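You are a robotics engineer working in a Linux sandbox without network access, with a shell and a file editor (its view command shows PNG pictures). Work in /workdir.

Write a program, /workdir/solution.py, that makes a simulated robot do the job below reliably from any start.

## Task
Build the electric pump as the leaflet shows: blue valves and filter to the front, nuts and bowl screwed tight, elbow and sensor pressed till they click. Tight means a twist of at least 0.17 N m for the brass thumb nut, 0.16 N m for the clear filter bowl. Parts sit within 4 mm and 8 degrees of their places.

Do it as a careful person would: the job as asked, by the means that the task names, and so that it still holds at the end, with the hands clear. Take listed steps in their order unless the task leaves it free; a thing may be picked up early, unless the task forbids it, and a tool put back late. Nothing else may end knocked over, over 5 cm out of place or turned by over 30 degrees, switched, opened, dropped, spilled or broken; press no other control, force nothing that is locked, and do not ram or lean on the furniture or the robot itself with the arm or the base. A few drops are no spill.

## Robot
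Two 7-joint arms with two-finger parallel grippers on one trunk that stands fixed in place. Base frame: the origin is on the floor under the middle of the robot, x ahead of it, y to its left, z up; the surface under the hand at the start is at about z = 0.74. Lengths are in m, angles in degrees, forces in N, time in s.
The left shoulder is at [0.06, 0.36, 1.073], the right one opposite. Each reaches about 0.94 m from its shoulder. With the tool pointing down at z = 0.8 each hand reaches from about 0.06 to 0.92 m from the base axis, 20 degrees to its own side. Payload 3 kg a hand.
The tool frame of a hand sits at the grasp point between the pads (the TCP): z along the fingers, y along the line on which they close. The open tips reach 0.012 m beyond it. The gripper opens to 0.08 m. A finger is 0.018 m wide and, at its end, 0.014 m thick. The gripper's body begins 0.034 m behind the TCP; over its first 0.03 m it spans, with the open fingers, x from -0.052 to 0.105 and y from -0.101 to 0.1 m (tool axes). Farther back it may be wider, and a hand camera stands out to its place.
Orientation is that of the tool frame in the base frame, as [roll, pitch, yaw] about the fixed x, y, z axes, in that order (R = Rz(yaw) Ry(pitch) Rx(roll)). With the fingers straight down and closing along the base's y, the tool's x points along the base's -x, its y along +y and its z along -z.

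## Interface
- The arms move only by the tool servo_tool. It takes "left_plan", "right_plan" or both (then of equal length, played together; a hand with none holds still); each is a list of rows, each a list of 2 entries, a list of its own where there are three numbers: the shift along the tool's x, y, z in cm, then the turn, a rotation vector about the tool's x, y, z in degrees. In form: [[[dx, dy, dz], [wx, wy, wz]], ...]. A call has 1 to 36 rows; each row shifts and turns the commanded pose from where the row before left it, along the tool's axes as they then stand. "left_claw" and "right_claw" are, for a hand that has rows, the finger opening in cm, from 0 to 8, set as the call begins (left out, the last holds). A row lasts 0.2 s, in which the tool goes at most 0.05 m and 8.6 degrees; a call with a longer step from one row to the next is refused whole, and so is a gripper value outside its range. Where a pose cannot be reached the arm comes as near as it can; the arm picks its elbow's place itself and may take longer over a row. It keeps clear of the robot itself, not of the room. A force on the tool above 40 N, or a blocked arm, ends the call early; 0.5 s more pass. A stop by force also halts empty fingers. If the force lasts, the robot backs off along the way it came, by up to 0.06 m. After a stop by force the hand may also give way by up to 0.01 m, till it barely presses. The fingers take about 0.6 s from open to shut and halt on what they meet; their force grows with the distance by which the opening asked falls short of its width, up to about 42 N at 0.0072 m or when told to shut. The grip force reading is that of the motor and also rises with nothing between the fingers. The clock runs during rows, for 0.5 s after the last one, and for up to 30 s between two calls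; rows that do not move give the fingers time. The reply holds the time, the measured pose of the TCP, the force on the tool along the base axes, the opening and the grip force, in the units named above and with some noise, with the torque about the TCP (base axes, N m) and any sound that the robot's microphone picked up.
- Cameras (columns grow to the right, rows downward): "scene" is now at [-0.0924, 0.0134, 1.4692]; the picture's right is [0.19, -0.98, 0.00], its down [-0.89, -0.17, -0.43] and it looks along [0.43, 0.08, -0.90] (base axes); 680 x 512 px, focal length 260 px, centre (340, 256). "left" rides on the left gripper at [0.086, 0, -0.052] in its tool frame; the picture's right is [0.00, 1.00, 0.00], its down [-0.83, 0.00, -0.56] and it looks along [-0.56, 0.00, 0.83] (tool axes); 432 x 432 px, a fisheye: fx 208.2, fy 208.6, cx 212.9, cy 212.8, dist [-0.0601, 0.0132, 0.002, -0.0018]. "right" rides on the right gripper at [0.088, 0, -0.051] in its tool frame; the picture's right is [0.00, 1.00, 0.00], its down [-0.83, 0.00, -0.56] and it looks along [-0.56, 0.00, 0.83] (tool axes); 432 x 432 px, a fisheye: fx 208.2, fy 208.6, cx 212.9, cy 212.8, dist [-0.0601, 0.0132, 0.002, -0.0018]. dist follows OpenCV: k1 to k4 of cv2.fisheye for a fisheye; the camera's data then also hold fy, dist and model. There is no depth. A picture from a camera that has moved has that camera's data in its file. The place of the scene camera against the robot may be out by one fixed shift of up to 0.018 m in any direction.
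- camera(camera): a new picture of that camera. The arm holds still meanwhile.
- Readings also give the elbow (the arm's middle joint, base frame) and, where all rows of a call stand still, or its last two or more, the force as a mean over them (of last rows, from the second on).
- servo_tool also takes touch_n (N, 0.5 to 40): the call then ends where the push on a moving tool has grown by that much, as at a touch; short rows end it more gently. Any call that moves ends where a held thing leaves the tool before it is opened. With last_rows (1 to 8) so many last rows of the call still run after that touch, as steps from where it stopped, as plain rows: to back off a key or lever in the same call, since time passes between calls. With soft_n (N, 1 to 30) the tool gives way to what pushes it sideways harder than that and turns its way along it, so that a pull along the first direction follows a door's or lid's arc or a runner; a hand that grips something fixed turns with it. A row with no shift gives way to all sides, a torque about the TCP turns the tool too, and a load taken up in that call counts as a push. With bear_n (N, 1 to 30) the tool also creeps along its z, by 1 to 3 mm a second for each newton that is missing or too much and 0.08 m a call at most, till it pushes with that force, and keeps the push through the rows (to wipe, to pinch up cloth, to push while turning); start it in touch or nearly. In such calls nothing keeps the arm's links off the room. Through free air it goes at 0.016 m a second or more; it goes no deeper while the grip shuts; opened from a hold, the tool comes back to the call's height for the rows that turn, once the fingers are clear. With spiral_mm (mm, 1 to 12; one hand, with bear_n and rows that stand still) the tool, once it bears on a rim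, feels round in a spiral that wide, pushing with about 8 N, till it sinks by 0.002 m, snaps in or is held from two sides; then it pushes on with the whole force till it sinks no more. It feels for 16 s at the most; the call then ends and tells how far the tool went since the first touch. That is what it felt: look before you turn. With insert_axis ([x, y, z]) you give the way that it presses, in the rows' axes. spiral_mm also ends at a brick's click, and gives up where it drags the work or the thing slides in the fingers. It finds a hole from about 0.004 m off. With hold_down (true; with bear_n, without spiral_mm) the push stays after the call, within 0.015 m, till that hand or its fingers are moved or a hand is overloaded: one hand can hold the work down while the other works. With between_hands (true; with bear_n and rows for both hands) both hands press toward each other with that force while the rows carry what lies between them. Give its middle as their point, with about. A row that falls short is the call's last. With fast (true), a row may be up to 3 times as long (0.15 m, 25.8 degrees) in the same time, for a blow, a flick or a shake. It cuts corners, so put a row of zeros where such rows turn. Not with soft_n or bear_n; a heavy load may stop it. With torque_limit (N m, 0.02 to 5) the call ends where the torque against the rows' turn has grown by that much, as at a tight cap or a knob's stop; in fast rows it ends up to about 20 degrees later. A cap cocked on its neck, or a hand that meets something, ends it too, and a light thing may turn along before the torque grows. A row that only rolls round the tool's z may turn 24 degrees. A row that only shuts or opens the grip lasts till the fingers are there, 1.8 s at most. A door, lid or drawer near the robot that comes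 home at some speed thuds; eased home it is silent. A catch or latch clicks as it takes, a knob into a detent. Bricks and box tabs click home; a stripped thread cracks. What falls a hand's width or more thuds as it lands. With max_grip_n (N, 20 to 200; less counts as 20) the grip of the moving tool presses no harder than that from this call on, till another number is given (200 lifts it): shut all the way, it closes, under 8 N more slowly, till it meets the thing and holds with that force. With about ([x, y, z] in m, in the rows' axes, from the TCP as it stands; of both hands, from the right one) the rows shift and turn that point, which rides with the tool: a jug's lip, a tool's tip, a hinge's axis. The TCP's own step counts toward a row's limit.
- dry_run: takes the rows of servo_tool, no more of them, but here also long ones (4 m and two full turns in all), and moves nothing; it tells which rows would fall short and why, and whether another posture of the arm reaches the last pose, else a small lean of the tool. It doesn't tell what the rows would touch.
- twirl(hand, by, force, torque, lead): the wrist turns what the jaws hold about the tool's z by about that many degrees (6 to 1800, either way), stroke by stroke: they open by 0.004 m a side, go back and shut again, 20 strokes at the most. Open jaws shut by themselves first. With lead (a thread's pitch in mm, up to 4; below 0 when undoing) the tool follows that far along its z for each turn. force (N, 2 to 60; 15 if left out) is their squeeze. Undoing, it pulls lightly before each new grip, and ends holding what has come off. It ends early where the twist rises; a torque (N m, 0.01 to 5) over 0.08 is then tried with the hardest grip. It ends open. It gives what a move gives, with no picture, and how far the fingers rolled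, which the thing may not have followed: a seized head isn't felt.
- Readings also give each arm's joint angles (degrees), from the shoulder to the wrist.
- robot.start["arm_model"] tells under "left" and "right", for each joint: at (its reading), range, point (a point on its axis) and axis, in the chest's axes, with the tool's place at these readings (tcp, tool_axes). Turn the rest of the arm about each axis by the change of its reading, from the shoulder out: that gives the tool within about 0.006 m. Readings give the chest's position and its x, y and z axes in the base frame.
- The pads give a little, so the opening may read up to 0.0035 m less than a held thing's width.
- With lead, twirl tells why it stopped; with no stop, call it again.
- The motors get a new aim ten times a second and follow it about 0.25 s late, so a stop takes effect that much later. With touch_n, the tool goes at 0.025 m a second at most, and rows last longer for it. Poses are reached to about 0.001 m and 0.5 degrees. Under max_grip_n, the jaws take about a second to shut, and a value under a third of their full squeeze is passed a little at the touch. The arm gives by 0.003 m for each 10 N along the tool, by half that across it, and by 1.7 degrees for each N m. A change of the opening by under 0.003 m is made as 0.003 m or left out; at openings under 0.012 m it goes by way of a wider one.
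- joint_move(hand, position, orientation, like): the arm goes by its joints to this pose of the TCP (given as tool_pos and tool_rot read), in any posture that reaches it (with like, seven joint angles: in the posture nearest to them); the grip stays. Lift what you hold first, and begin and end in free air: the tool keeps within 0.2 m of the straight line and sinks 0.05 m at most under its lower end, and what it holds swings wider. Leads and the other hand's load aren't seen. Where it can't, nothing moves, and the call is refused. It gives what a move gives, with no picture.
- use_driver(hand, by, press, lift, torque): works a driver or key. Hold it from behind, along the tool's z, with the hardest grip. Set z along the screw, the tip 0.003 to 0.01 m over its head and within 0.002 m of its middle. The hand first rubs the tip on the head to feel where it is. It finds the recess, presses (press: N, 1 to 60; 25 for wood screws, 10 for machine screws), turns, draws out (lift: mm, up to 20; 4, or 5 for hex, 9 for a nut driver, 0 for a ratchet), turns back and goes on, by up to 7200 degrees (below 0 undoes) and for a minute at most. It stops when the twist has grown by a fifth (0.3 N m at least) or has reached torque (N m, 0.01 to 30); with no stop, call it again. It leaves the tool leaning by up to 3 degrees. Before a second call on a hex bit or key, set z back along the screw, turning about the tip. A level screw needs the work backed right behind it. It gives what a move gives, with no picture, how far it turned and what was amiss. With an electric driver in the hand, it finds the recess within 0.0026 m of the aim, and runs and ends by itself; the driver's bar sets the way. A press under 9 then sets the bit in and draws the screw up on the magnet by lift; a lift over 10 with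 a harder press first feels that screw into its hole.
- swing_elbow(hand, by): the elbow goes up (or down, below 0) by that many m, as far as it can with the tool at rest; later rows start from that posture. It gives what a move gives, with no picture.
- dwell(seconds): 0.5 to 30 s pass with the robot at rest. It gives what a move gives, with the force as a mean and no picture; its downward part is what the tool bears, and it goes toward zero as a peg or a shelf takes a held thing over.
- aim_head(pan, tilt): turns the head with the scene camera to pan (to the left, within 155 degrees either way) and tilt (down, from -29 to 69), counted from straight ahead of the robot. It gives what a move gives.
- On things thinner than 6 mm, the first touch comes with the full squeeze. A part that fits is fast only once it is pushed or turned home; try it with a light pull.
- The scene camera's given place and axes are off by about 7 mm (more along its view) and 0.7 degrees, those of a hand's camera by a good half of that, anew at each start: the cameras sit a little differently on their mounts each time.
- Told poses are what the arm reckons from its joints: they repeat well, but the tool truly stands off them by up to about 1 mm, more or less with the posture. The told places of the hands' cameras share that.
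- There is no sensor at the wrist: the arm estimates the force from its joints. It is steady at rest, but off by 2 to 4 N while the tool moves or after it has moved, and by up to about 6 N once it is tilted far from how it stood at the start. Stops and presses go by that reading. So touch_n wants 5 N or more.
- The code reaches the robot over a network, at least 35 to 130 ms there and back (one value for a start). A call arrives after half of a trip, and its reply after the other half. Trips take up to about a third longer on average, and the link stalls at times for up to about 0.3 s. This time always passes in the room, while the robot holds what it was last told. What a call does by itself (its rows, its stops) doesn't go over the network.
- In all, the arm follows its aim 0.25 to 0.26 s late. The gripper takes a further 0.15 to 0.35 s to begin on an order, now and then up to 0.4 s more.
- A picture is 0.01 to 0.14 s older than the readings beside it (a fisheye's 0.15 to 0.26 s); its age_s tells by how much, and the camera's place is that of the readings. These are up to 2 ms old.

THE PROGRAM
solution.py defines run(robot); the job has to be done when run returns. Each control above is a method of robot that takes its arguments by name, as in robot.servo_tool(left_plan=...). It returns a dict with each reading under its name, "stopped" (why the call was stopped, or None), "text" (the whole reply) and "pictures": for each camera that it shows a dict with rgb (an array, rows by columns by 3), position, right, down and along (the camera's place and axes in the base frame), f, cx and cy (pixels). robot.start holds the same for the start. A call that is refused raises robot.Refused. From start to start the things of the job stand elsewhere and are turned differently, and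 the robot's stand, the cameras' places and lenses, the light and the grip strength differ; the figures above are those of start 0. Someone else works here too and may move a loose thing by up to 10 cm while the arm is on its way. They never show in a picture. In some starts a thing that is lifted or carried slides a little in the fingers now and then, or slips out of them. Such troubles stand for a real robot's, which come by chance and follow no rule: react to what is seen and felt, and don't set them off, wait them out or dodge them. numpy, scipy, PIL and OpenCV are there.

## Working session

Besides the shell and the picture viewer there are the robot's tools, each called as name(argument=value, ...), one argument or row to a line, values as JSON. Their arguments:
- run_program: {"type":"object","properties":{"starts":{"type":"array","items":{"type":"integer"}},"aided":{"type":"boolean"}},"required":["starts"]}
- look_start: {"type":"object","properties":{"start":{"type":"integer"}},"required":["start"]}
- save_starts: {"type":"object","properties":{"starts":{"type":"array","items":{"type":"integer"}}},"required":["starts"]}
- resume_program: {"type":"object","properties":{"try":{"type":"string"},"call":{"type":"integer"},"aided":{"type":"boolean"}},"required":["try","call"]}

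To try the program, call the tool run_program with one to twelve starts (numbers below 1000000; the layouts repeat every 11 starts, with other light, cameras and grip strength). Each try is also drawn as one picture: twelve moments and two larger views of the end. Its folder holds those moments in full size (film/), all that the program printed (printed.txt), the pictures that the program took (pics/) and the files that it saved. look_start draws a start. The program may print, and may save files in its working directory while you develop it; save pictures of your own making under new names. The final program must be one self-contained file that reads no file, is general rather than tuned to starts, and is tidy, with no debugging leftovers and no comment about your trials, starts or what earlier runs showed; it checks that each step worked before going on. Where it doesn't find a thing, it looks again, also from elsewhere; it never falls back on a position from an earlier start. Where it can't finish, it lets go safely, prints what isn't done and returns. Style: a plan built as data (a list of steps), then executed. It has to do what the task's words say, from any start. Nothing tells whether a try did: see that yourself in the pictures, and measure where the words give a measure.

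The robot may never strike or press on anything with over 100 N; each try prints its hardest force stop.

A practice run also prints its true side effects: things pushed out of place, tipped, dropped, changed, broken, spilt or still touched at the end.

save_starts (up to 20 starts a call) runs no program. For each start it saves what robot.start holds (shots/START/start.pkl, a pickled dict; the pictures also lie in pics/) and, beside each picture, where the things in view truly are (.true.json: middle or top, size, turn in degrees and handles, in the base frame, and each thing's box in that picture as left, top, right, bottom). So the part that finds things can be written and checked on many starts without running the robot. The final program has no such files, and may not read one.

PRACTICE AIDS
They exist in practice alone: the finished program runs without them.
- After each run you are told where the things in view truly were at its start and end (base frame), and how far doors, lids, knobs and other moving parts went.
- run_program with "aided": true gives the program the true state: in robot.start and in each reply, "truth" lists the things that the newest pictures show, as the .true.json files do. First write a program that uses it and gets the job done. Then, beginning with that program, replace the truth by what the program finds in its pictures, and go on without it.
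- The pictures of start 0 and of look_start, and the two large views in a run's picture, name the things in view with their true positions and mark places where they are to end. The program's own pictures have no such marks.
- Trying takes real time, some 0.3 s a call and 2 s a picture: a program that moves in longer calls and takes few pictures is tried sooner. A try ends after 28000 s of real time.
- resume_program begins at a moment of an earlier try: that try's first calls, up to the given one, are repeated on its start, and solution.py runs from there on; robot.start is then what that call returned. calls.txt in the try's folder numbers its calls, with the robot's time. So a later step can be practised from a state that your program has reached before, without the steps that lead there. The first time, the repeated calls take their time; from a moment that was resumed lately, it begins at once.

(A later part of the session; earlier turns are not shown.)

```bash
cd /workdir && cat src/i_job.py
```

```text
# ---------------------------------------------------------------- doing the job

# Places of the tool from which to look: x and y in the pump's frame, height over the table, yaw, opening.
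HIGH_VIEWS = {"left": [(-60, -40, 310, 15, 80), (60, -20, 310, 30, 40)],
              "right": [(380, -80, 310, 0, 80), (280, -60, 310, 20, 40)]}
BENCH_VIEWS = {"left": [(-380, -80, 225, 0, 25), (-230, -80, 225, 0, 80), (-80, -70, 225, -15, 50), (30, 40, 235, -20, 25)],
               "right": [(380, -90, 225, 10, 50), (230, -90, 225, 0, 25), (100, -70, 225, 15, 80),
                         (140, 60, 225, 35, 50), (290, 50, 225, 10, 25)]}
STAND_VIEWS = [(0, 0, 225, -100, 80), (0, 0, 225, 80, 80)]
# Where to begin the search: for the stand from the mat, for each arm's leaflet from the stand.
STAND_NEAR, LEAFLET_NEAR = (-240, -20, STAND_HEIGHT), {"left": (-279, 56, -STAND_HEIGHT), "right": (640, 50, -STAND_HEIGHT)}
PARKED = {"left": shift(300, 480, 1150) @ DOWN, "right": shift(300, -480, 1150) @ DOWN}
TOUCH, SEATED, ATTEMPTS = 6, 2.5, 24


class Hopeless(Exception):
    """There is nothing left to try."""


@dataclass
class Load:
    """A part in a hand: its pose in the tool's frame, the opening with which it was taken and where it is to go."""
    arm: Arm
    kind: Kind
    held: np.ndarray
    opening: float
    transfer: Transfer

    @property
    def points(self):
        return np.vstack([hand(self.opening), apply(self.held, self.kind.shape.skin[:, :3])])


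class Job:
    """Carries out the steps, looking and feeling as it goes."""

    def __init__(self, robot):
        self.robot = robot
        self.arms = [Arm(robot, name) for name in PARKED]
        self.bench = self.load = None

    # ------------------------------------------------------------ getting about

    def park(self, arm):
        if distance(arm.tool, PARKED[arm.name]) > 20:
            self.steer(arm, PARKED[arm.name])

    def travel(self, arm, goal, **options):
        self.park(next(other for other in self.arms if other is not arm))
        self.steer(arm, goal, **options)

    def steer(self, arm, goal, opening=None):
        sag = arm.posture(arm.tool).elbow[2] - arm.elbow[2]
        if sag > 60 and arm.slack(arm.tool) > 15:
            with contextlib.suppress(self.robot.Refused):
                arm.read(self.robot.swing_elbow(hand=arm.name, by=sag / 1000))
        loaded = self.load and self.load.arm is arm
        points = self.load.points if loaded else hand(arm.opening, opening or arm.opening)
        way = arm.route(goal, self.bench.terrain(), points)
        if way is None:
            raise Trouble("there is no free way for the hand")
        stopped = arm.follow(way, opening=opening)
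        if loaded:
            self.check_load(stopped)
        if stopped or distance(arm.tool, goal) > 12:
            raise Trouble(f"the hand did not arrive: {stopped}")

    def sink(self, arm, height, step=2):
        """Lowers the tool gently to the height; tells whether it touched something."""
        stopped = arm.move(raised(arm.tool, height - arm.tool[2, 3]), step, touch_n=TOUCH)
        self.check_load(stopped)
        return bool(stopped)

    def rise(self, arm, height, **options):
        """Lifts the tool, slowly at first."""
        goal = arm.above(arm.tool, height)
        ease = raised(arm.tool, min(20, goal[2, 3] - arm.tool[2, 3]))
        return arm.follow(arm.between(arm.tool, ease, 5) + arm.between(ease, goal, 15), **options)

    # ------------------------------------------------------------ looking

    def tour(self, arm, views):
        """Pictures from the places, or from as near to them as the arm comes."""
        pictures = []
        for x, y, height, yaw, opening in views:
            goal = shift(apply(self.bench.pump, (x, y, height - STAND_HEIGHT))) @ turn(Z, yaw) @ DOWN
            inward = unit((arm.shoulder + 520 * X - goal[:3, 3]) * (1, 1, 0))
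            goals = np.array([shift(inward * pull) @ goal for pull in range(0, 240, 15)])
            goals = goals[arm.slack(goals) > 8]
            if len(goals):
                with contextlib.suppress(Trouble):
                    self.travel(arm, goals[0], opening=opening)
                    pictures.append(arm.look())
        return pictures

    def look_aside(self, arm, tool, opening=None):
        """A picture, in a list, from a little to one side of the tool's pose."""
        across = unit(np.cross(tool[:3, 1], Z))
        for ahead, aside in itertools.product((45, 0, -45), (50, -50)):
            goal = shift(ahead * across + aside * tool[:3, 1] + 15 * Z) @ tool
            if arm.slack(goal) > 3 and self.bench.terrain().room(hand(opening or arm.opening), goal) >= 8:
                with contextlib.suppress(Trouble):
                    self.travel(arm, goal, opening=opening)
                    return [arm.look()]
        return []

    def find_bench(self):
        """Finds the mat with the head's camera."""
        mat = find_mat(Picture(self.robot.start["pictures"]["scene"], Eye()))
        for pan, tilt in itertools.product((0, -25, 25), (60, 45)):
            if mat is None:
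                for arm in self.arms:
                    arm.move(PARKED[arm.name])
                self.robot.aim_head(pan=pan, tilt=tilt)
                mat = find_mat(Picture(self.robot.camera(camera="scene")["pictures"]["scene"], Eye()))
        if mat is None:
            raise Hopeless("the mat with the parts is not to be seen")
        self.bench = Bench(mat @ shift(STAND_NEAR), mat, [step.kind for step in PLAN])

    def find_stand(self, arm):
        """Finds the motor stand, looking along the bench for it if need be."""
        bench = self.bench
        for aside in (0, -120, 120, -240):
            bench.pump = bench.mat @ shift(STAND_NEAR) @ shift(aside, 0, 0)
            pictures = self.first_look(arm)
            score, bench.pump = locate(pictures, STAND, bench.pump, 110, range(-12, 13, 4))
            if score > FAIR:
                return pictures
        raise Hopeless("the motor stand is not to be seen")

    def first_look(self, arm):
        pictures = self.tour(arm, HIGH_VIEWS[arm.name])
        if not pictures:
            raise Hopeless(f"the {arm.name} hand cannot get over the bench")
        find_pads(pictures)
        learn_cast(pictures, self.bench.mat)
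        return pictures

    def survey(self):
        """Looks over the bench, learns how the hands' cameras sit and finds the parts."""
        self.find_bench()
        bench, (left, right), pictures = self.bench, self.arms, {}
        for arm in self.arms:
            views = self.find_stand(arm) if arm is left else self.first_look(arm)
            screens = [(STAND, bench.pump)]
            bench.leaflets.append(locate(views, LEAFLET, bench.pump @ shift(LEAFLET_NEAR[arm.name]), 90, range(-18, 19, 3), screens)[1])
            pictures[arm] = views + self.tour(arm, BENCH_VIEWS[arm.name] + STAND_VIEWS * (arm is left))
        bench.mat = locate(pictures[right][:2], MAT, bench.mat, 45, range(-6, 7, 2), screens)[1]
        bench.pump, bench.mat = calibrate(pictures[left] + pictures[right], bench.pump, bench.mat)
        bench.mat_home = bench.mat
        for views in pictures.values():
            learn_cast(views, bench.mat)
        bench.update(pictures[left] + pictures[right])

    def look_round(self, arm, place):
        """Looks for missing parts round a place."""
        x, y, _ = apply(inverse(self.bench.pump), place)
        views = [(x + dx, np.clip(y + dy, -200, 70), 215, yaw, 60) for dx, dy, yaw in ((-60, -60, -15), (60, -60, 15), (0, 50, 0))]
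        self.bench.update(self.tour(arm, views), place, 260)

    def search(self, kind):
        """Looks over the whole bench for a missing part, from other places each time."""
        for dx, dy, spin in ((0, 0, 0), (-60, -40, 30), (60, 30, -30)):
            for arm in sorted(self.arms, key=lambda arm: -distance(arm.tool, PARKED[arm.name])):
                views = [(x + dx, y + dy, height - 15, yaw + spin, opening) for x, y, height, yaw, opening in BENCH_VIEWS[arm.name]]
                pictures = self.tour(arm, views)
                self.bench.update(pictures, np.mean([p.camera[:3, 3] for p in pictures] or [arm.shoulder], axis=0), 450)
                if any(part.kind is kind for part in self.bench.loose):
                    return True
            self.bench.refuted.clear()
        return False

    # ------------------------------------------------------------ taking and setting down

    def fetch(self, step):
        """Takes a part for the step, or does what has to be done before one can be taken."""
        bench = self.bench
        if not any(part.kind is step.kind for part in bench.loose) and not self.search(step.kind):
            raise Hopeless(f"no {step.kind.name} is to be found")
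        part, move = choose(bench, self.arms, step)
        if move is None:
            bench.loose.remove(part)
            raise Trouble(f"there is no way to take the {part.kind.name}")
        if part is None:
            self.slide_mat(move)
        elif isinstance(move, Slide):
            self.slide(part, move)
        else:
            self.grasp(part, move)
            self.check_load(self.rise(move.arm, 25))

    def approach(self, arm, part, tool, opening):
        """Brings the hand over the tool's pose and looks closely at the part and its neighbours."""
        bench, hover, place = self.bench, arm.above(tool, HOVER), part.centre
        pictures = self.look_aside(arm, hover, opening)
        self.travel(arm, hover, opening=opening)
        pictures.append(arm.look())
        bench.review(pictures, part, closely=True)
        bench.update(pictures, place, 170, done=part)
        if part not in bench.loose:
            if not any(other.kind is part.kind for other in bench.loose):
                self.look_round(arm, place)
            raise Trouble(f"the {part.kind.name} is no longer there")

    def descend(self, arm, part, planned, tool, openings, beyond=0):
        """Lowers the empty hand to the tool's pose, unless that differs too much from the planned one."""
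        if (distance(tool, planned) > 10 or swerve(tool, planned) > 8 or arm.slack(tool) < -2
                or self.bench.terrain(part).hits(hand(*openings), tool)):
            raise Trouble(f"the {part.kind.name} lies otherwise than it seemed")
        arm.move(raised(tool, arm.tool[2, 3] - tool[2, 3]), 5)
        for height, pace in ((18, 4), (-beyond, 2), (0, 2)):
            if arm.tool[2, 3] > tool[2, 3] + height + 1.5:
                arm.move(raised(tool, height), pace, touch_n=TOUCH + 1)
        if arm.tool[2, 3] > tool[2, 3] + SEATED:
            self.rise(arm, HOVER)
            raise Trouble(f"the fingers met something on their way to the {part.kind.name}")

    def drag(self, arm, way, force):
        row = row_between(arm.tool, shift(way / (ROWS_PER_CALL - 6)) @ arm.tool)
        arm.servo([STILL] * 6 + [row] * (ROWS_PER_CALL - 6), bear_n=force, insert_axis=(-arm.tool[2, :3]).tolist())
        self.rise(arm, HOVER)

    def slide(self, part, slide):
        arm, place = slide.arm, part.centre
        self.approach(arm, part, slide.tool, WIDEST)
        self.descend(arm, part, slide.tool, shift(part.centre - place) @ slide.tool, [WIDEST], beyond=4)
        self.drag(arm, slide.way, 5)
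        pose = slid(part, slide.way, self.bench.terrain(part))
        part.pose = shift(slide.way) @ part.pose if pose is None else pose
        if self.bench.on_mat(part):
            self.follow_mat(arm, slide.way)

    def slide_mat(self, slide):
        arm, height = slide.arm, slide.tool[2, 3]
        self.travel(arm, arm.above(slide.tool, HOVER), opening=0)
        self.sink(arm, height + 12, 4) or self.sink(arm, height - 5, 1.5)
        if arm.tool[2, 3] > height + 4:
            self.look_round(arm, slide.tool[:3, 3])
            raise Trouble("the fingers met something on their way to the mat")
        self.drag(arm, slide.way, 12)
        self.follow_mat(arm, slide.way)

    def follow_mat(self, arm, way):
        """Sees where the mat is after it may have been drawn along the way."""
        bench = self.bench
        x, y, _ = apply(inverse(bench.pump), bench.mat[:3, 3])
        pictures = self.tour(arm, [(x, y - 90, 290, 0, 80), (x, y - 40, 290, 30, 80)])
        if pictures:
            reach, screens = np.linalg.norm(way) / 2 + 15, [(STAND, bench.pump)]
            self.bench = bench.with_mat(locate(pictures, MAT, shift(way / 2) @ bench.mat, reach, range(-12, 13, 3), screens)[1])

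    def put_back_mat(self):
        for _ in range(4):
            way = (self.bench.mat_home - self.bench.mat)[:3, 3]
            slide = np.linalg.norm(way) > 15 and choose_mat_slide(self.bench, self.arms, way)
            if slide:
                with contextlib.suppress(Trouble, self.robot.Refused):
                    self.slide_mat(slide)

    def grasp(self, part, transfer):
        arm, planned, terrain = transfer.arm, transfer.start @ transfer.grip, self.bench.terrain(part)
        room = min(2, terrain.room(fingers(transfer.width + TAKING_GAP), planned))
        gap = next((g for g in (18, 14, 10) if terrain.room(fingers(transfer.width + g), planned) >= room), TAKING_GAP)
        opening = min(transfer.width + gap, WIDEST)
        self.approach(arm, part, planned, opening)
        start = nearest_likeness(part.kind, part.pose, transfer.start)
        tool = start @ transfer.grip
        thin = apply(start, part.kind.shape.corners)[:, 2].max() < terrain.height(apply(tool, fingers(opening))).min() + 6.5
        self.descend(arm, part, planned, tool, [transfer.width, opening], beyond=3 * thin)
        arm.servo([STILL], opening=0)
        if not -4 < arm.opening - transfer.width < 2:
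            arm.servo([STILL], opening=opening)
            self.rise(arm, HOVER)
            part.misses += 1
            if part.misses > 1:
                self.bench.forget(part)
            raise Trouble(f"the fingers missed the {part.kind.name}")
        held = inverse(arm.tool) @ start
        held[1, 3] = inverse(transfer.grip)[1, 3]
        self.bench.loose.remove(part)
        self.load = Load(arm, part.kind, held, arm.opening, transfer)

    def check_load(self, stopped=None):
        """Makes sure that the part is still in the fingers; if not, looks for it."""
        load = self.load
        if load and ("left the tool" in (stopped or "") or load.arm.opening < load.opening - 5):
            self.load, place = None, load.arm.tool[:3, 3]
            self.bench.refuted.clear()
            self.rise(load.arm, HOVER)
            self.look_round(load.arm, place)
            raise Trouble(f"the {load.kind.name} slipped out of the fingers")

    def bring(self, height):
        """Carries the part to so high over its goal, sees how it is held and returns the tool's pose at the goal."""
        load, arm, end = self.load, self.load.arm, self.load.transfer.end
        self.travel(arm, arm.above(end @ inverse(load.held), height))
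        load.held = see_held(arm.look(), load.kind, load.held)
        tool = end @ inverse(load.held)
        if arm.slack(tool) < -2 or self.bench.terrain().hits(hand(load.opening + LEAVING_GAP), raised(tool, 3)):
            load.transfer = None
            raise Trouble(f"the {load.kind.name} has turned in the fingers")
        self.check_load(arm.move(raised(tool, max(arm.tool[2, 3] - tool[2, 3], height - 8)), 5))
        return tool

    def release(self):
        """Opens the fingers, lifts the hand and returns the part as it was left."""
        load, self.load = self.load, None
        part = Part(load.kind, load.arm.tool @ load.held)
        load.arm.servo([STILL] * 2, opening=max(load.arm.opening, load.opening + LEAVING_GAP + 1.5))
        self.rise(load.arm, HOVER)
        return part

    def find_rest(self):
        """Chooses where to set the part down with the grip that the hand has on it."""
        load, terrain = self.load, self.bench.terrain()
        grips = Grips(inverse(load.held)[None], np.array([load.opening + 1]), np.zeros(1))
        for poses in way_stations(self.bench, terrain, load.kind, [load.arm]):
            cost, end = Station(load.arm, grips, np.vstack([likenesses(load.kind, p) for p in poses]), terrain).best(0)
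            if end is not None:
                return Transfer(cost, load.arm, grips.poses[0], grips.widths[0], None, end)
        pose = load.arm.tool @ load.held
        low = raised(pose, -apply(load.arm.tool, load.points)[:, 2].min())
        place = next(self.bench.spots(terrain, load.kind, [load.arm], 1))
        return Transfer(0, load.arm, grips.poses[0], grips.widths[0], None, shift(place - (*pose[:2, 3], 0)) @ low)

    def set_down(self):
        load = self.load
        load.transfer = load.transfer or self.find_rest()
        tool = self.bring(HOVER)
        self.sink(load.arm, tool[2, 3] + 12, 4) or self.sink(load.arm, tool[2, 3] - 8, 1.5)
        self.bench.loose.append(self.release())

    # ------------------------------------------------------------ fitting

    def feel(self, arm, radius):
        """Bears down lightly and feels round for the hole."""
        reply = arm.servo([STILL] * 2, bear_n=10, spiral_mm=radius, insert_axis=(-arm.tool[2, :3]).tolist())
        self.check_load(reply["stopped"])

    def insert(self, step):
        """Lowers the part into its seat and returns how high above the seat it stays."""
        load, arm, centre = self.load, self.load.arm, step.kind.shape.centre
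        drop = round(apply(load.transfer.end, centre)[2] - apply(self.bench.pump @ shift(step.seat), centre)[2], 1)
        for radius in (4, 6, 8):
            tool = self.bring(step.entry - drop + 18)
            home = tool[2, 3] - drop
            self.check_load(arm.move(raised(tool, step.entry - drop + 3), 3, touch_n=TOUCH))
            touched = arm.move(raised(tool, 0 if drop else -8), 2, touch_n=TOUCH)
            self.check_load(touched)
            for _ in range(3):
                height = arm.tool[2, 3] - home
                if not touched or height < drop + SEATED and not step.thread:
                    break
                self.feel(arm, radius)
                if arm.tool[2, 3] - home > height - 1 or arm.tool[2, 3] - home < drop + SEATED:
                    break
                touched = self.sink(arm, home + (drop or -8))
            if arm.tool[2, 3] - home < step.entry - SEATED:
                return arm.tool[2, 3] - home
            self.check_load(self.rise(arm, 12))
        load.transfer = None
        raise Trouble(f"the {step.kind.name} does not find its way in")

    def screw(self, step):
        """Turns the part down till it is tight; takes it off again if the thread does not run."""
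        arm, thread, rolled = self.load.arm, step.thread, 0
        turns = 360 * thread.length / thread.pitch
        while rolled < 1.7 * turns:
            reply = arm.read(self.robot.twirl(hand=arm.name, by=min(1800, 1.7 * turns), force=30, torque=thread.torque, lead=thread.pitch))
            rolled += max(reply["fingers rolled"], 100)
            if "twist" in (reply["stopped"] or ""):
                if rolled > 0.6 * turns:
                    return
                break
        arm.read(self.robot.twirl(hand=arm.name, by=-min(1800, rolled + 180), force=30, lead=-thread.pitch))
        arm.servo([STILL], opening=0)
        self.check_load(self.rise(arm, 25, touch_n=15))
        raise Trouble(f"the thread of the {step.kind.name} does not run")

    def press(self, step, clicks):
        """Presses the part till it clicks, or till a light pull shows that it is fast."""
        arm = self.load.arm
        for force in (20, 30):
            arm.servo([STILL] * 8, bear_n=force, insert_axis=(-arm.tool[2, :3]).tolist())
            if arm.clicks > clicks:
                return
        if arm.move(raised(arm.tool, 10), 1, touch_n=12):
            arm.servo([STILL] * 8, bear_n=20, insert_axis=(-arm.tool[2, :3]).tolist())
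            return
        self.load.transfer = None
        raise Trouble(f"the {step.kind.name} does not click")

    def inspect(self, arm, step):
        """How the part sits after the hand has let go of it: in its seat, unless it is clearly seen elsewhere."""
        bench, kind, seat = self.bench, step.kind, self.bench.pump @ shift(step.seat)
        views = [arm.look()] + self.look_aside(arm, arm.tool)
        screens = bench.screens(seat[:3, 3])
        offsets = np.vstack([square(1, 1) + Z * height for height in np.arange(3, step.entry + 3, 1.5)])
        spins = range(-30, 31, 6) if step.click else [0]
        seated = max((scan(views, kind.shape, seat @ turn(Z, spin), square(1, 1), screens) for spin in spins), key=lambda r: r[0])
        seated, high = (settle(views, kind, pose, screens) for pose in (seated[1], scan(views, kind.shape, seat, offsets, screens)[1]))
        return high if high.score > seated.score + 0.05 else seated

    def align(self, step, transfer):
        """Turns a part that has clicked in till it points the right way."""
        arm, seat = transfer.arm, self.bench.pump @ shift(step.seat)
        for _ in range(3):
            part = self.inspect(arm, step)
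            start = nearest_likeness(step.kind, part.pose, transfer.end)
            error = heading((inverse(transfer.end) @ start)[:3, 0])
            if abs(error) < 3.5 or part.score < POOR:
                return
            self.travel(arm, arm.above(start @ transfer.grip, HOVER), opening=transfer.width + TAKING_GAP)
            tool = transfer.end @ turn(Z, error) @ transfer.grip
            self.descend(arm, part, tool, tool, [transfer.width + TAKING_GAP])
            arm.servo([STILL], opening=0)
            arm.follow([seat @ turn(Z, -error * t) @ inverse(seat) @ arm.tool for t in np.linspace(0.1, 1, 10)], torque_limit=0.8)
            arm.servo([STILL] * 2, opening=transfer.width + TAKING_GAP)
            self.rise(arm, HOVER)

    def fit(self, step):
        """Fits the part that the hand holds, makes sure that it sits and returns it."""
        bench, arm, clicks, transfer = self.bench, self.load.arm, self.load.arm.clicks, self.load.transfer
        seated = Part(step.kind, bench.pump @ shift(step.seat))
        self.insert(step)
        if step.thread:
            self.screw(step)
            self.release()
            return replace(seated, pose=raised(seated.pose, -step.thread.length))
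        if step.click:
            self.press(step, clicks)
            self.release()
            with contextlib.suppress(Trouble):
                self.align(step, transfer)
            return seated
        self.release()
        seen = self.inspect(arm, step)
        if seen.score < POOR:
            self.look_round(arm, seated.centre)
            if bench.missing()[step.kind] == 0:
                raise Trouble(f"the {step.kind.name} did not stay in its seat")
        elif np.linalg.norm(seen.centre - seated.centre) > 3.5:
            bench.loose.append(seen)
            raise Trouble(f"the {step.kind.name} does not sit right")
        return seated

    def carry_out(self, step):
        for _ in range(ATTEMPTS):
            try:
                if self.load is None:
                    self.fetch(step)
                elif self.load.transfer is None or self.load.transfer.step is None:
                    self.set_down()
                elif self.load.transfer.step is step:
                    return self.bench.built.append(self.fit(step))
                else:
                    self.bench.loose.append(self.fit(self.load.transfer.step))
            except (Trouble, self.robot.Refused) as trouble:
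                print(f"{step.name}: {trouble}")
        raise Hopeless("too many setbacks")

    def withdraw(self):
        """Sets down what is still held and takes the hands away."""
        for _ in range(3):
            with contextlib.suppress(Trouble, self.robot.Refused):
                if self.load:
                    self.load.transfer = None
                    self.set_down()
        if self.load:
            self.sink(self.load.arm, self.bench.pump[2, 3] - STAND_HEIGHT)
            self.release()
        if self.bench:
            self.put_back_mat()
            for arm in self.arms:
                with contextlib.suppress(Trouble, self.robot.Refused):
                    self.park(arm)


def run(robot):
    job, steps = Job(robot), collections.deque(PLAN)
    try:
        job.survey()
        while steps:
            job.carry_out(steps[0])
            steps.popleft()
    except (Hopeless, Trouble, robot.Refused) as reason:
        print(f"Stopped: {reason}.  Not done: {'; '.join(step.name for step in steps)}.")
    else:
        print("The pump is built.")
    job.withdraw()
```

```bash
cd /workdir && cat src/a_geometry.py src/b_models.py
```

```text
"""Builds the electric pump of the leaflet.

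Lengths are in mm and angles in degrees; a pose is a 4 x 4 matrix in the base frame unless
its name says otherwise.  Every part is described by a few solids.  The same description is
used to find the part in pictures, to choose a grasp and to keep the hands clear of it.
"""
import collections
import contextlib
import copy
import functools
import itertools
from dataclasses import dataclass, field, replace

import cv2
import numpy as np
from scipy.spatial.transform import Rotation


# ---------------------------------------------------------------- poses

X, Y, Z = np.eye(3)
DOWN = np.diag([-1.0, 1.0, -1.0, 1.0])


class Trouble(Exception):
    """Something did not go as it should."""


def unit(v):
    return v / np.maximum(np.linalg.norm(v, axis=-1, keepdims=True), 1e-9)


def batches(rows, size=5000):
    return [rows[i:i + size] for i in range(0, len(rows), size)]


def shift(*v):
    m = np.eye(4)
    m[:3, 3] = np.ravel(v)
    return m


def turn(axis, angle=1.0):
    m = np.eye(4)
    m[:3, :3] = cv2.Rodrigues(np.radians(np.asarray(axis, float) * angle))[0]
    return m


def inverse(m):
    return np.linalg.inv(m)


def apply(m, points):
    return np.asarray(points) @ m[:3, :3].T + m[:3, 3]


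def rotvec(m):
    return Rotation.from_matrix(m[:3, :3]).as_rotvec(degrees=True)


def angle_between(a, b):
    return np.degrees(np.arctan2(np.linalg.norm(np.cross(a, b), axis=-1), (a * b).sum(-1)))


def heading(v):
    return np.degrees(np.arctan2(v[1], v[0]))


def raised(pose, height):
    return shift(0, 0, height) @ pose


def swing(a, b):
    """The shortest rotation that takes direction a to direction b."""
    axis = np.cross(a, b)
    return turn(unit(axis) if np.linalg.norm(axis) > 1e-6 else X, angle_between(a, b))


def nudge(pose, x, pivot):
    """The pose shifted by x[:3] and turned by x[3:] about the pivot."""
    return shift(pivot + x[:3]) @ turn(x[3:]) @ shift(-pivot) @ pose


def distance(a, b):
    return float(np.linalg.norm(a[:3, 3] - b[:3, 3]))


def swerve(a, b):
    """The angle by which two poses are turned against each other."""
    return float(np.linalg.norm(rotvec(inverse(a) @ b)))


# ---------------------------------------------------------------- shapes

def spaced(length, step):
    n = max(1, round(length / step))
    return (np.arange(n) + 0.5) / n


def passing(points, rays, centre, radius):
    """The numbers of the rays that come within the radius of the centre."""
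    way = centre - points
    along = np.maximum(np.einsum("ij,ij->i", way, rays), 0)
    return np.flatnonzero(np.einsum("ij,ij->i", way, way) - along ** 2 < radius ** 2)


class Solid:
    """A convex prism along the z of its frame.

    It keeps its planes, samples of its edges (point, direction, the two faces' normals,
    crease) and samples of its skin (point, normal).  Without height it is a painted patch
    or the mouth of a hole on the face of another solid.  Only a firm one bears a part.
    """

    def __init__(self, outline, z0, z1, paint, frame=None, step=2.0, lines="bts", firm=True):
        self.paint, self.patch, self.step, self.firm = paint, z0 == z1, step, firm
        frame = np.eye(4) if frame is None else frame
        low, high = (np.c_[outline, np.full(len(outline), z)] for z in (z0, z1))
        sides = np.roll(low, -1, 0) - low
        normals = unit(np.cross(sides, Z))
        planes = np.c_[np.vstack([normals, Z, -Z]), np.r_[(normals * low).sum(1), z1, -z0]]
        edges, skin = [np.zeros((0, 13))], [np.zeros((0, 6))]

        def add(target, points, *rest):
            target.append(np.c_[points, np.tile(np.hstack(rest), (len(points), 1))])

        levels = np.outer(spaced(z1 - z0, step), Z * (z1 - z0))
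        for i, (side, normal) in enumerate(zip(sides, normals)):
            along = np.outer(spaced(np.linalg.norm(side), step), side)
            if "t" in lines:
                add(edges, high[i] + along, unit(side), Z if self.patch else normal, Z, 1)
            if self.patch:
                continue
            if "b" in lines:
                add(edges, low[i] + along, unit(side), normal, -Z, 1)
            if "s" in lines:
                add(edges, low[i] + levels, Z, normals[i - 1], normal, normal @ normals[i - 1] < 0.8)
            add(skin, (low[i] + along[:, None] + levels).reshape(-1, 3), normal)
        span = np.ptp(outline, axis=0)
        grid = np.stack(np.meshgrid(*(spaced(s, step) * s for s in span)), -1).reshape(-1, 2) + outline.min(0)
        grid = grid[(grid @ planes[:-2, :2].T < planes[:-2, 3]).all(1)]
        if not self.patch:
            add(skin, np.c_[grid, np.full(len(grid), z1)], Z)
            add(skin, np.c_[grid, np.full(len(grid), z0)], -Z)
        r = frame[:3, :3].T
        edges, skin = np.vstack(edges), np.vstack(skin)
        self.edges = np.c_[apply(frame, edges[:, :3]), edges[:, 3:6] @ r, edges[:, 6:9] @ r,
                           edges[:, 9:12] @ r, edges[:, 12]]
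        self.skin = np.c_[apply(frame, skin[:, :3]), skin[:, 3:] @ r]
        self.corners = apply(frame, np.vstack([low, high]))
        self.normals = planes[:, :3] @ r
        self.offsets = planes[:, 3] + self.normals @ frame[:3, 3]
        self.centre = (self.corners.min(0) + self.corners.max(0)) / 2
        self.radius = np.linalg.norm(self.corners - self.centre, axis=1).max()

    def gap(self, points):
        """How far the points lie outside the solid; below zero inside."""
        return (points @ self.normals.T - self.offsets).max(-1)

    def crosses(self, points, rays):
        """Which of the rays that leave the points pass through the solid."""
        near = passing(points, rays, self.centre, self.radius)
        hit = np.zeros(len(points), bool)
        if len(near):
            rate = rays[near] @ self.normals.T + 1e-9
            t = (self.offsets - 0.05 - points[near] @ self.normals.T) / rate
            hit[near] = np.where(rate > 0, t, 1e9).min(1) - np.where(rate < 0, t, 0).max(1, initial=0) > 0.4
        return hit


def cylinder(radius, z0, z1, paint, at=(0, 0), **more):
    n = int(np.clip(radius * 2.5, 16, 40))
    a = spaced(n, 1) * 2 * np.pi
    return Solid(np.c_[np.cos(a), np.sin(a)] * radius + at, z0, z1, paint, **more)


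def block(length, width, z0, z1, paint, at=(0, 0), corner=0, **more):
    outline = []
    for k, signs in enumerate([(1, 1), (-1, 1), (-1, -1), (1, -1)]):
        for a in np.radians(90 * k + (np.linspace(0, 90, 5) if corner else np.zeros(1))):
            outline.append(signs * (np.array([length, width]) / 2 - corner) + corner * np.array([np.cos(a), np.sin(a)]))
    return Solid(np.array(outline) + at, z0, z1, paint, **more)


def disc(radius, z, paint=None, at=(0, 0), under=False):
    """A round patch facing up, or down if under; without paint, a hole."""
    frame = shift(*at, z) @ turn(X, 180 * under)
    return cylinder(radius, 0, 0, paint, frame=frame)


def bore(radius, z0, z1, at=(0, 0)):
    return [disc(radius, z0, at=at, under=True), disc(radius, z1, at=at)]


class Shape:
    """Solids and patches that move as one."""

    def __init__(self, *pieces):
        self.pieces = pieces
        self.solids = [s for s in pieces if not s.patch]
        self.edges = np.vstack([s.edges for s in pieces])
        skin = np.vstack([s.skin for s in self.solids])
        paint = np.concatenate([np.full(len(s.skin), s.paint, object) for s in self.solids])
        outside = np.all([s.gap(skin[:, :3] + 0.2 * skin[:, 3:]) > 0 for s in self.solids], axis=0)
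        for s in pieces:
            if s.patch:
                paint[s.gap(skin[:, :3]) < 0.05] = s.paint
        self.corners = np.vstack([s.corners for s in self.solids if s.firm])
        self.low, self.high = self.corners.min(0), self.corners.max(0)
        random = np.random.default_rng(0)
        areas = np.concatenate([np.full(len(s.skin), s.step ** 2) for s in self.solids])
        order = np.argsort(random.exponential(1 / areas))
        painted = order[(outside & np.array([p in PAINTS for p in paint]))[order]][:400]
        self.skin = skin[painted]
        self.paint = np.array([PAINTS.index(p) for p in paint[painted]], int)
        self.few_edges = random.permutation(self.edges)[:400]
        self.centre = (self.low + self.high) / 2
        self.radius = np.linalg.norm(self.corners - self.centre, axis=1).max()

    def hides(self, points, eye):
        rays = unit(eye - points)
        hit = np.zeros(len(points), bool)
        near = passing(points, rays, self.centre, self.radius)
        for solid in self.solids if len(near) else ():
            hit[near] |= solid.crosses(points[near], rays[near])
        return hit

    def edges_seen(self, eye, few=False):
        e = self.few_edges if few else self.edges
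        ray = eye - e[:, :3]
        first, second = (e[:, 6:9] * ray).sum(1) > 0, (e[:, 9:12] * ray).sum(1) > 0
        e = e[(first ^ second) | (first & second & (e[:, 12] > 0))]
        return e[~self.hides(e[:, :3], eye)]

    def skin_seen(self, eye):
        """Points seen on the skin, their paints and how squarely they face the eye."""
        facing = (unit(eye - self.skin[:, :3]) * self.skin[:, 3:]).sum(1)
        keep = np.flatnonzero(facing > 0.15)
        keep = keep[~self.hides(self.skin[keep, :3], eye)]
        return self.skin[keep, :3], self.paint[keep], facing[keep]

    def halo(self, eye, width):
        """Points that are seen just outside the outline."""
        e = self.few_edges
        ray = unit(eye - e[:, :3])
        rim = np.flatnonzero(((e[:, 6:9] * ray).sum(1) > 0) ^ ((e[:, 9:12] * ray).sum(1) > 0))
        across = unit(np.cross(e[rim, 3:6], ray[rim]))
        points = e[rim, :3] + width * across * np.sign((across * (e[rim, 6:9] + e[rim, 9:12])).sum(1, keepdims=True))
        return points[~self.hides(points - 2 * self.radius * ray[rim], eye)]

    def meets(self, points):
        points = points[((points > self.low) & (points < self.high)).all(1)]
        return len(points) > 0 and any(s.gap(points).min() < 0 for s in self.solids)


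# ---------------------------------------------------------------- the kit

# How the materials look: mean, spread and correlation of lightness, redness and blueness (log scale).
COLOURS = [
    ("wood", (4.38, 0.36, -0.47), (0.241, 0.036, 0.057), (-0.2, 0.2, -0.6)),
    ("wood", (4.73, 0.33, -0.41), (0.166, 0.034, 0.046), (0.0, 0.0, -0.3)),
    ("mat", (4.79, -0.16, -0.12), (0.223, 0.022, 0.018), (0.0, -0.1, 0.1)),
    ("brass", (4.36, 0.25, -0.81), (0.306, 0.115, 0.229), (-0.3, 0.4, -0.8)),
    ("brass", (5.00, 0.16, -0.64), (0.231, 0.107, 0.209), (-0.3, 0.2, -0.9)),
    ("orange", (4.42, 0.61, -0.76), (0.286, 0.084, 0.181), (-0.3, 0.4, -0.8)),
    ("orange", (4.86, 0.54, -0.52), (0.180, 0.060, 0.090), (-0.3, 0.5, -0.5)),
    ("steel", (4.64, 0.09, -0.10), (0.267, 0.033, 0.039), (-0.2, 0.4, -0.5)),
    ("grey", (4.28, 0.12, -0.12), (0.377, 0.076, 0.081), (-0.5, 0.5, -0.9)),
    ("grey", (4.54, 0.04, -0.05), (0.226, 0.022, 0.024), (0.0, 0.1, -0.1)),
    ("black", (3.59, 0.07, -0.07), (0.235, 0.033, 0.029), (-0.1, 0.1, 0.2)),
    ("black", (3.61, 0.02, -0.14), (0.429, 0.132, 0.075), (-0.5, 0.2, -0.7)),
    ("cream", (4.96, 0.13, -0.29), (0.242, 0.025, 0.031), (-0.1, 0.3, -0.2)),
    ("cream", (4.60, 0.18, -0.31), (0.393, 0.074, 0.097), (-0.5, 0.6, -0.7)),
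    ("white", (5.00, 0.04, -0.10), (0.315, 0.054, 0.029), (0.4, 0.3, -0.1)),
    ("clear", (4.91, -0.02, -0.06), (0.191, 0.044, 0.040), (0.0, 0.1, -0.7)),
    ("clear", (4.70, -0.05, -0.08), (0.258, 0.037, 0.029), (0.4, 0.5, 0.4)),
    ("blue", (4.28, -0.32, 0.40), (0.342, 0.101, 0.072), (0.7, -0.3, -0.7)),
    ("blue", (4.36, -0.24, 0.18), (0.331, 0.063, 0.105), (0.5, -0.3, -0.7)),
    ("red", (4.24, 0.86, -0.14), (0.335, 0.133, 0.047), (-0.4, 0.5, -0.1)),
    ("red", (4.34, 0.42, -0.13), (0.350, 0.215, 0.031), (-0.3, 0.4, -0.3)),
    ("green", (4.23, -0.59, -0.53), (0.297, 0.146, 0.118), (0.5, 0.2, 0.7)),
    ("board", (4.59, 0.19, -0.31), (0.307, 0.044, 0.059), (-0.4, 0.3, -0.8)),
    ("motor", (3.96, -0.19, 0.12), (0.283, 0.095, 0.081), (-0.1, 0.4, -0.8)),
    ("gauze", (4.49, -0.07, -0.12), (0.258, 0.043, 0.032), (0.4, 0.3, 0.3)),
    ("chrome", (4.67, 0.25, -0.12), (0.275, 0.112, 0.049), (-0.3, 0.5, -0.6)),
    ("chrome", (4.24, 0.33, -0.33), (0.286, 0.052, 0.119), (-0.3, 0.6, -0.6)),
    ("seal", (4.69, 0.31, -0.11), (0.274, 0.089, 0.050), (-0.6, 0.6, -0.7)),
    ("paper", (4.92, 0.09, -0.13), (0.301, 0.031, 0.040), (-0.3, 0.4, -0.5)),
]
PAINTS = list(dict.fromkeys(row[0] for row in COLOURS))
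BACKGROUND = {"wood": 0.4, "mat": 0.25, "paper": 0.06}

STUDS = [(-42, 0), (42, 0)]
SIDEWAYS = turn(Y, 90)


@dataclass(frozen=True)
class Hold:
    """Where the pads may close on a part: a stretch of its z, seen along the closing line."""
    width: float
    z: tuple
    at: tuple = (0, 0)
    closing: tuple = None
    length: float = 0
    cost: float = 0


@dataclass(frozen=True, eq=False)
class Kind:
    """A kind of part.  Its z points up as it sits in the pump, with the foot at zero."""
    name: str
    shape: Shape
    paints: tuple
    holds: tuple
    rests: tuple
    turns: int = 0
    two_faced: bool = False


def slab(height, paint):
    return [block(104, 56, 0, height, paint, corner=6, step=3)] + [d for at in STUDS for d in bore(3.3, 0, height, at)]


def tilts(*angles):
    return tuple((a, 0) for a in angles)


def valve(paint):
    shape = Shape(cylinder(3.4, 0, 6.4, paint, step=1.2), cylinder(7.6, 6.4, 8.4, paint, step=1.2),
                  cylinder(6.2, 8.4, 16.6, paint, step=1.2))
    return Kind(paint + " valve", shape, (paint,), (Hold(12.4, (8.4, 16.6)), Hold(15.2, (6.4, 8.4), cost=5)), tilts(0, 101, 180, 57))


HUB = Kind("hub", Shape(cylinder(13.2, 0, 2.8, "brass"), cylinder(10.4, 2.8, 16.5, "brass"), *bore(4.4, 0, 16.5)),
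           ("brass",), (Hold(20.8, (4, 16.5)),), tilts(0, 101, 180, 30))
BEARING = Kind("bearing", Shape(cylinder(17.5, 0, 10.8, "chrome", step=1.5),
                                *[disc(r, z, paint, under=z == 0) for z in (0, 10.8)
                                  for r, paint in ((15.4, "seal"), (13.3, "chrome"), (11, None))]),
               ("seal", "chrome"), (Hold(35, (0, 10.8)),), tilts(0, 90, 20), two_faced=True)
HOUSING = Kind("housing", Shape(*slab(19.7, "grey"), *bore(19.7, 0, 19.7)),
               ("grey",), (Hold(56, (0, 19.7), closing=(90,), length=90),), tilts(0, 90), 2, True)
DIAPHRAGM = Kind("diaphragm", Shape(*slab(4.8, "black"), *bore(8.4, 0, 4.8, (-16, 0)), *bore(8.4, 0, 4.8, (16, 0))),
                 ("black",), (Hold(56, (0, 4.8), closing=(90,), length=90),), tilts(0), 2, True)
PISTON = Kind("piston", Shape(cylinder(7.6, 0, 5, "orange"), cylinder(11.9, 5, 14.6, "orange")),
              ("orange",), (Hold(24, (5, 14.6)),), tilts(0, 90, 180, 49, 20))
PLATE = Kind("valve plate", Shape(*slab(17.8, "cream"),
                                  *[disc(r, 17.8, paint, (x, y)) for x in (-16, 16)
                                    for y, ring in ((-12, "blue"), (12, "red")) for r, paint in ((9, ring), (3.5, None))],
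                                  *[disc(13, 0, at=(x, 0), under=True) for x in (-16, 16)]),
             ("cream", "blue", "red"), (Hold(56, (0, 17.8), closing=(90,), length=90),), tilts(0, 180, 90, -90), 1)
BLUE_VALVE, RED_VALVE = valve("blue"), valve("red")
BARB = shift(0, -48, 10) @ inverse(SIDEWAYS)
HEAD = Kind("pump head", Shape(*slab(19.8, "black"), cylinder(11, 19.8, 26.8, "black"), disc(6.3, 26.8),
                               cylinder(14, 0, 27.4, "black", (0, 41)), disc(13.9, 27.4, "red", (0, 41)),
                               disc(9.3, 27.4, None, (0, 41)),
                               cylinder(21.3, 0, 23, "black", (0, -48)), cylinder(17.2, 23, 31.3, "black", (0, -48)),
                               disc(13.3, 31.3, at=(0, -48)),
                               cylinder(7, 21.5, 26, "blue", frame=BARB), cylinder(5, 26, 41.5, "black", frame=BARB)),
            ("black",), (Hold(56, (0, 19.8), (36, 0), (90,), 20),), tilts(0, 177), 1)
NUT = Kind("thumb nut", Shape(cylinder(7.3, 0, 5, "brass"), cylinder(12.5, 5, 14.6, "brass"), *bore(3.2, 0, 14.6)),
           ("brass",), (Hold(25, (5, 14.6)),), tilts(0, 90, 180, 44, 20))
FILTER = Kind("filter", Shape(cylinder(12.8, 0, 35.8, "gauze"),
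                              *[disc(r, z, paint, under=z == 0) for z in (0, 35.8)
                                for r, paint in ((12.75, "white"), (10.4, None))]),
              ("white", "gauze"), (Hold(25, (16, 35.8)), Hold(25, (8, 28), cost=1)), tilts(0, 90), two_faced=True)
BOWL = Kind("bowl", Shape(cylinder(21.3, 0, 8, "gauze"), cylinder(21.5, 8, 35.3, "clear", lines="ts"), disc(18, 0, under=True)),
            ("clear",), (Hold(43, (16, 35.3)), Hold(43, (9, 27), cost=1)), tilts(0, 90, 180))
SPOUT = shift(0, 0, 30.5) @ SIDEWAYS
ELBOW = Kind("elbow", Shape(cylinder(7.5, 0, 14, "white"), cylinder(11.1, 14, 38.8, "white"),
                            cylinder(7, 12, 16, "red", frame=SPOUT), cylinder(5.5, 16, 32, "white", frame=SPOUT)),
             ("white",), (Hold(22.2, (14, 38.8), closing=(90, 75, 105)), Hold(43, (26, 35), (10.5, 0), (0,), cost=2),
                          Hold(22.2, (14, 23), closing=(0,), cost=3)), ((0, 0), (90, 10), (-90, 10), (180, 0)), 1)
SENSOR = Kind("sensor", Shape(cylinder(5.7, 0, 8, "brass"), cylinder(12.9, 8, 27.5, "green"),
                              *[block(5, 0.8, 27.5, 34, "brass", (0, y), step=0.6, lines="ts", firm=False) for y in (-5, 5)]),
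              ("green",), (Hold(26, (8, 27.5), closing=tuple(range(0, 180, 30))),),
              ((0, 0), (90, 0), (90, 45), (90, 90), (90, 135), (180, 0), (42, 0), (42, 90)), 2)


# ---------------------------------------------------------------- the work place

# The motor stand.  Its frame is the pump's: origin on the motor plate, x to the right, y to the back.
STAND = Shape(block(103, 55.5, -4, 0, "steel", step=3), cylinder(3.8, 0, 14, "steel", lines="s"),
              *[cylinder(2.8, 0, 79.5, "steel", at, lines="s") for at in STUDS],
              cylinder(30, -80, -4, "motor", step=4, lines="bs"), block(140, 84, -100, -80, "board", step=4),
              *[disc(4, -80, "steel", (x, y)) for x in (-60, 60) for y in (-32, 32)])
STAND_HEIGHT = 101
TABLE_HEIGHT = 740
MAT_SIZE = (270, 310)
MAT_HEIGHT = 8
CUPS = [(7, 8, (x, -120)) for x in (-100, -45, 10, 65)] + [(11.5, 15, (100, -60)), (9, 8, (100, 5))]
CUP_FLOOR, RAILS = MAT_HEIGHT + 1.5, (-60, 110, MAT_HEIGHT + 8)
MAT = Shape(block(*MAT_SIZE, 0, MAT_HEIGHT, "mat", step=8, lines="t"),
            *[cylinder(r, MAT_HEIGHT, MAT_HEIGHT + h, None, at, lines="") for r, h, at in CUPS],
            *[block(4, 60, MAT_HEIGHT, MAT_HEIGHT + 8, None, (x, 110), lines="") for x in (-90, -30)])
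LEAFLET = Shape(block(428, 303, -2, 0, "paper", (0, 151.5), frame=turn(X, 60), step=8, lines="t"))
LEAFLET_ROOM = Shape(*[block(440, 204 - 5 * k, 0, 8.7 * (k + 1), None, (0, 98 + 2.5 * k), step=200) for k in range(32)])


def finger_pads(opening):
    return Shape(*[block(16.6, 8.15, -7, 8.3, "black", (0, side * (opening / 2 + 4)), step=1.2) for side in (1, -1)])


@functools.cache
def hand_screen(opening):
    """What a hand hides from its own camera."""
    parts = [block(length, outer - inner, z0, z1, None, (0, side * (opening + inner + outer) / 2), step=50)
             for length, inner, outer, z0, z1 in ((18, 0, 15, -8, 9.5), (22, 3, 26, -36, -8)) for side in (1, -1)]
    return Shape(*parts, block(40, 210, -120, -33, None, step=50))
```

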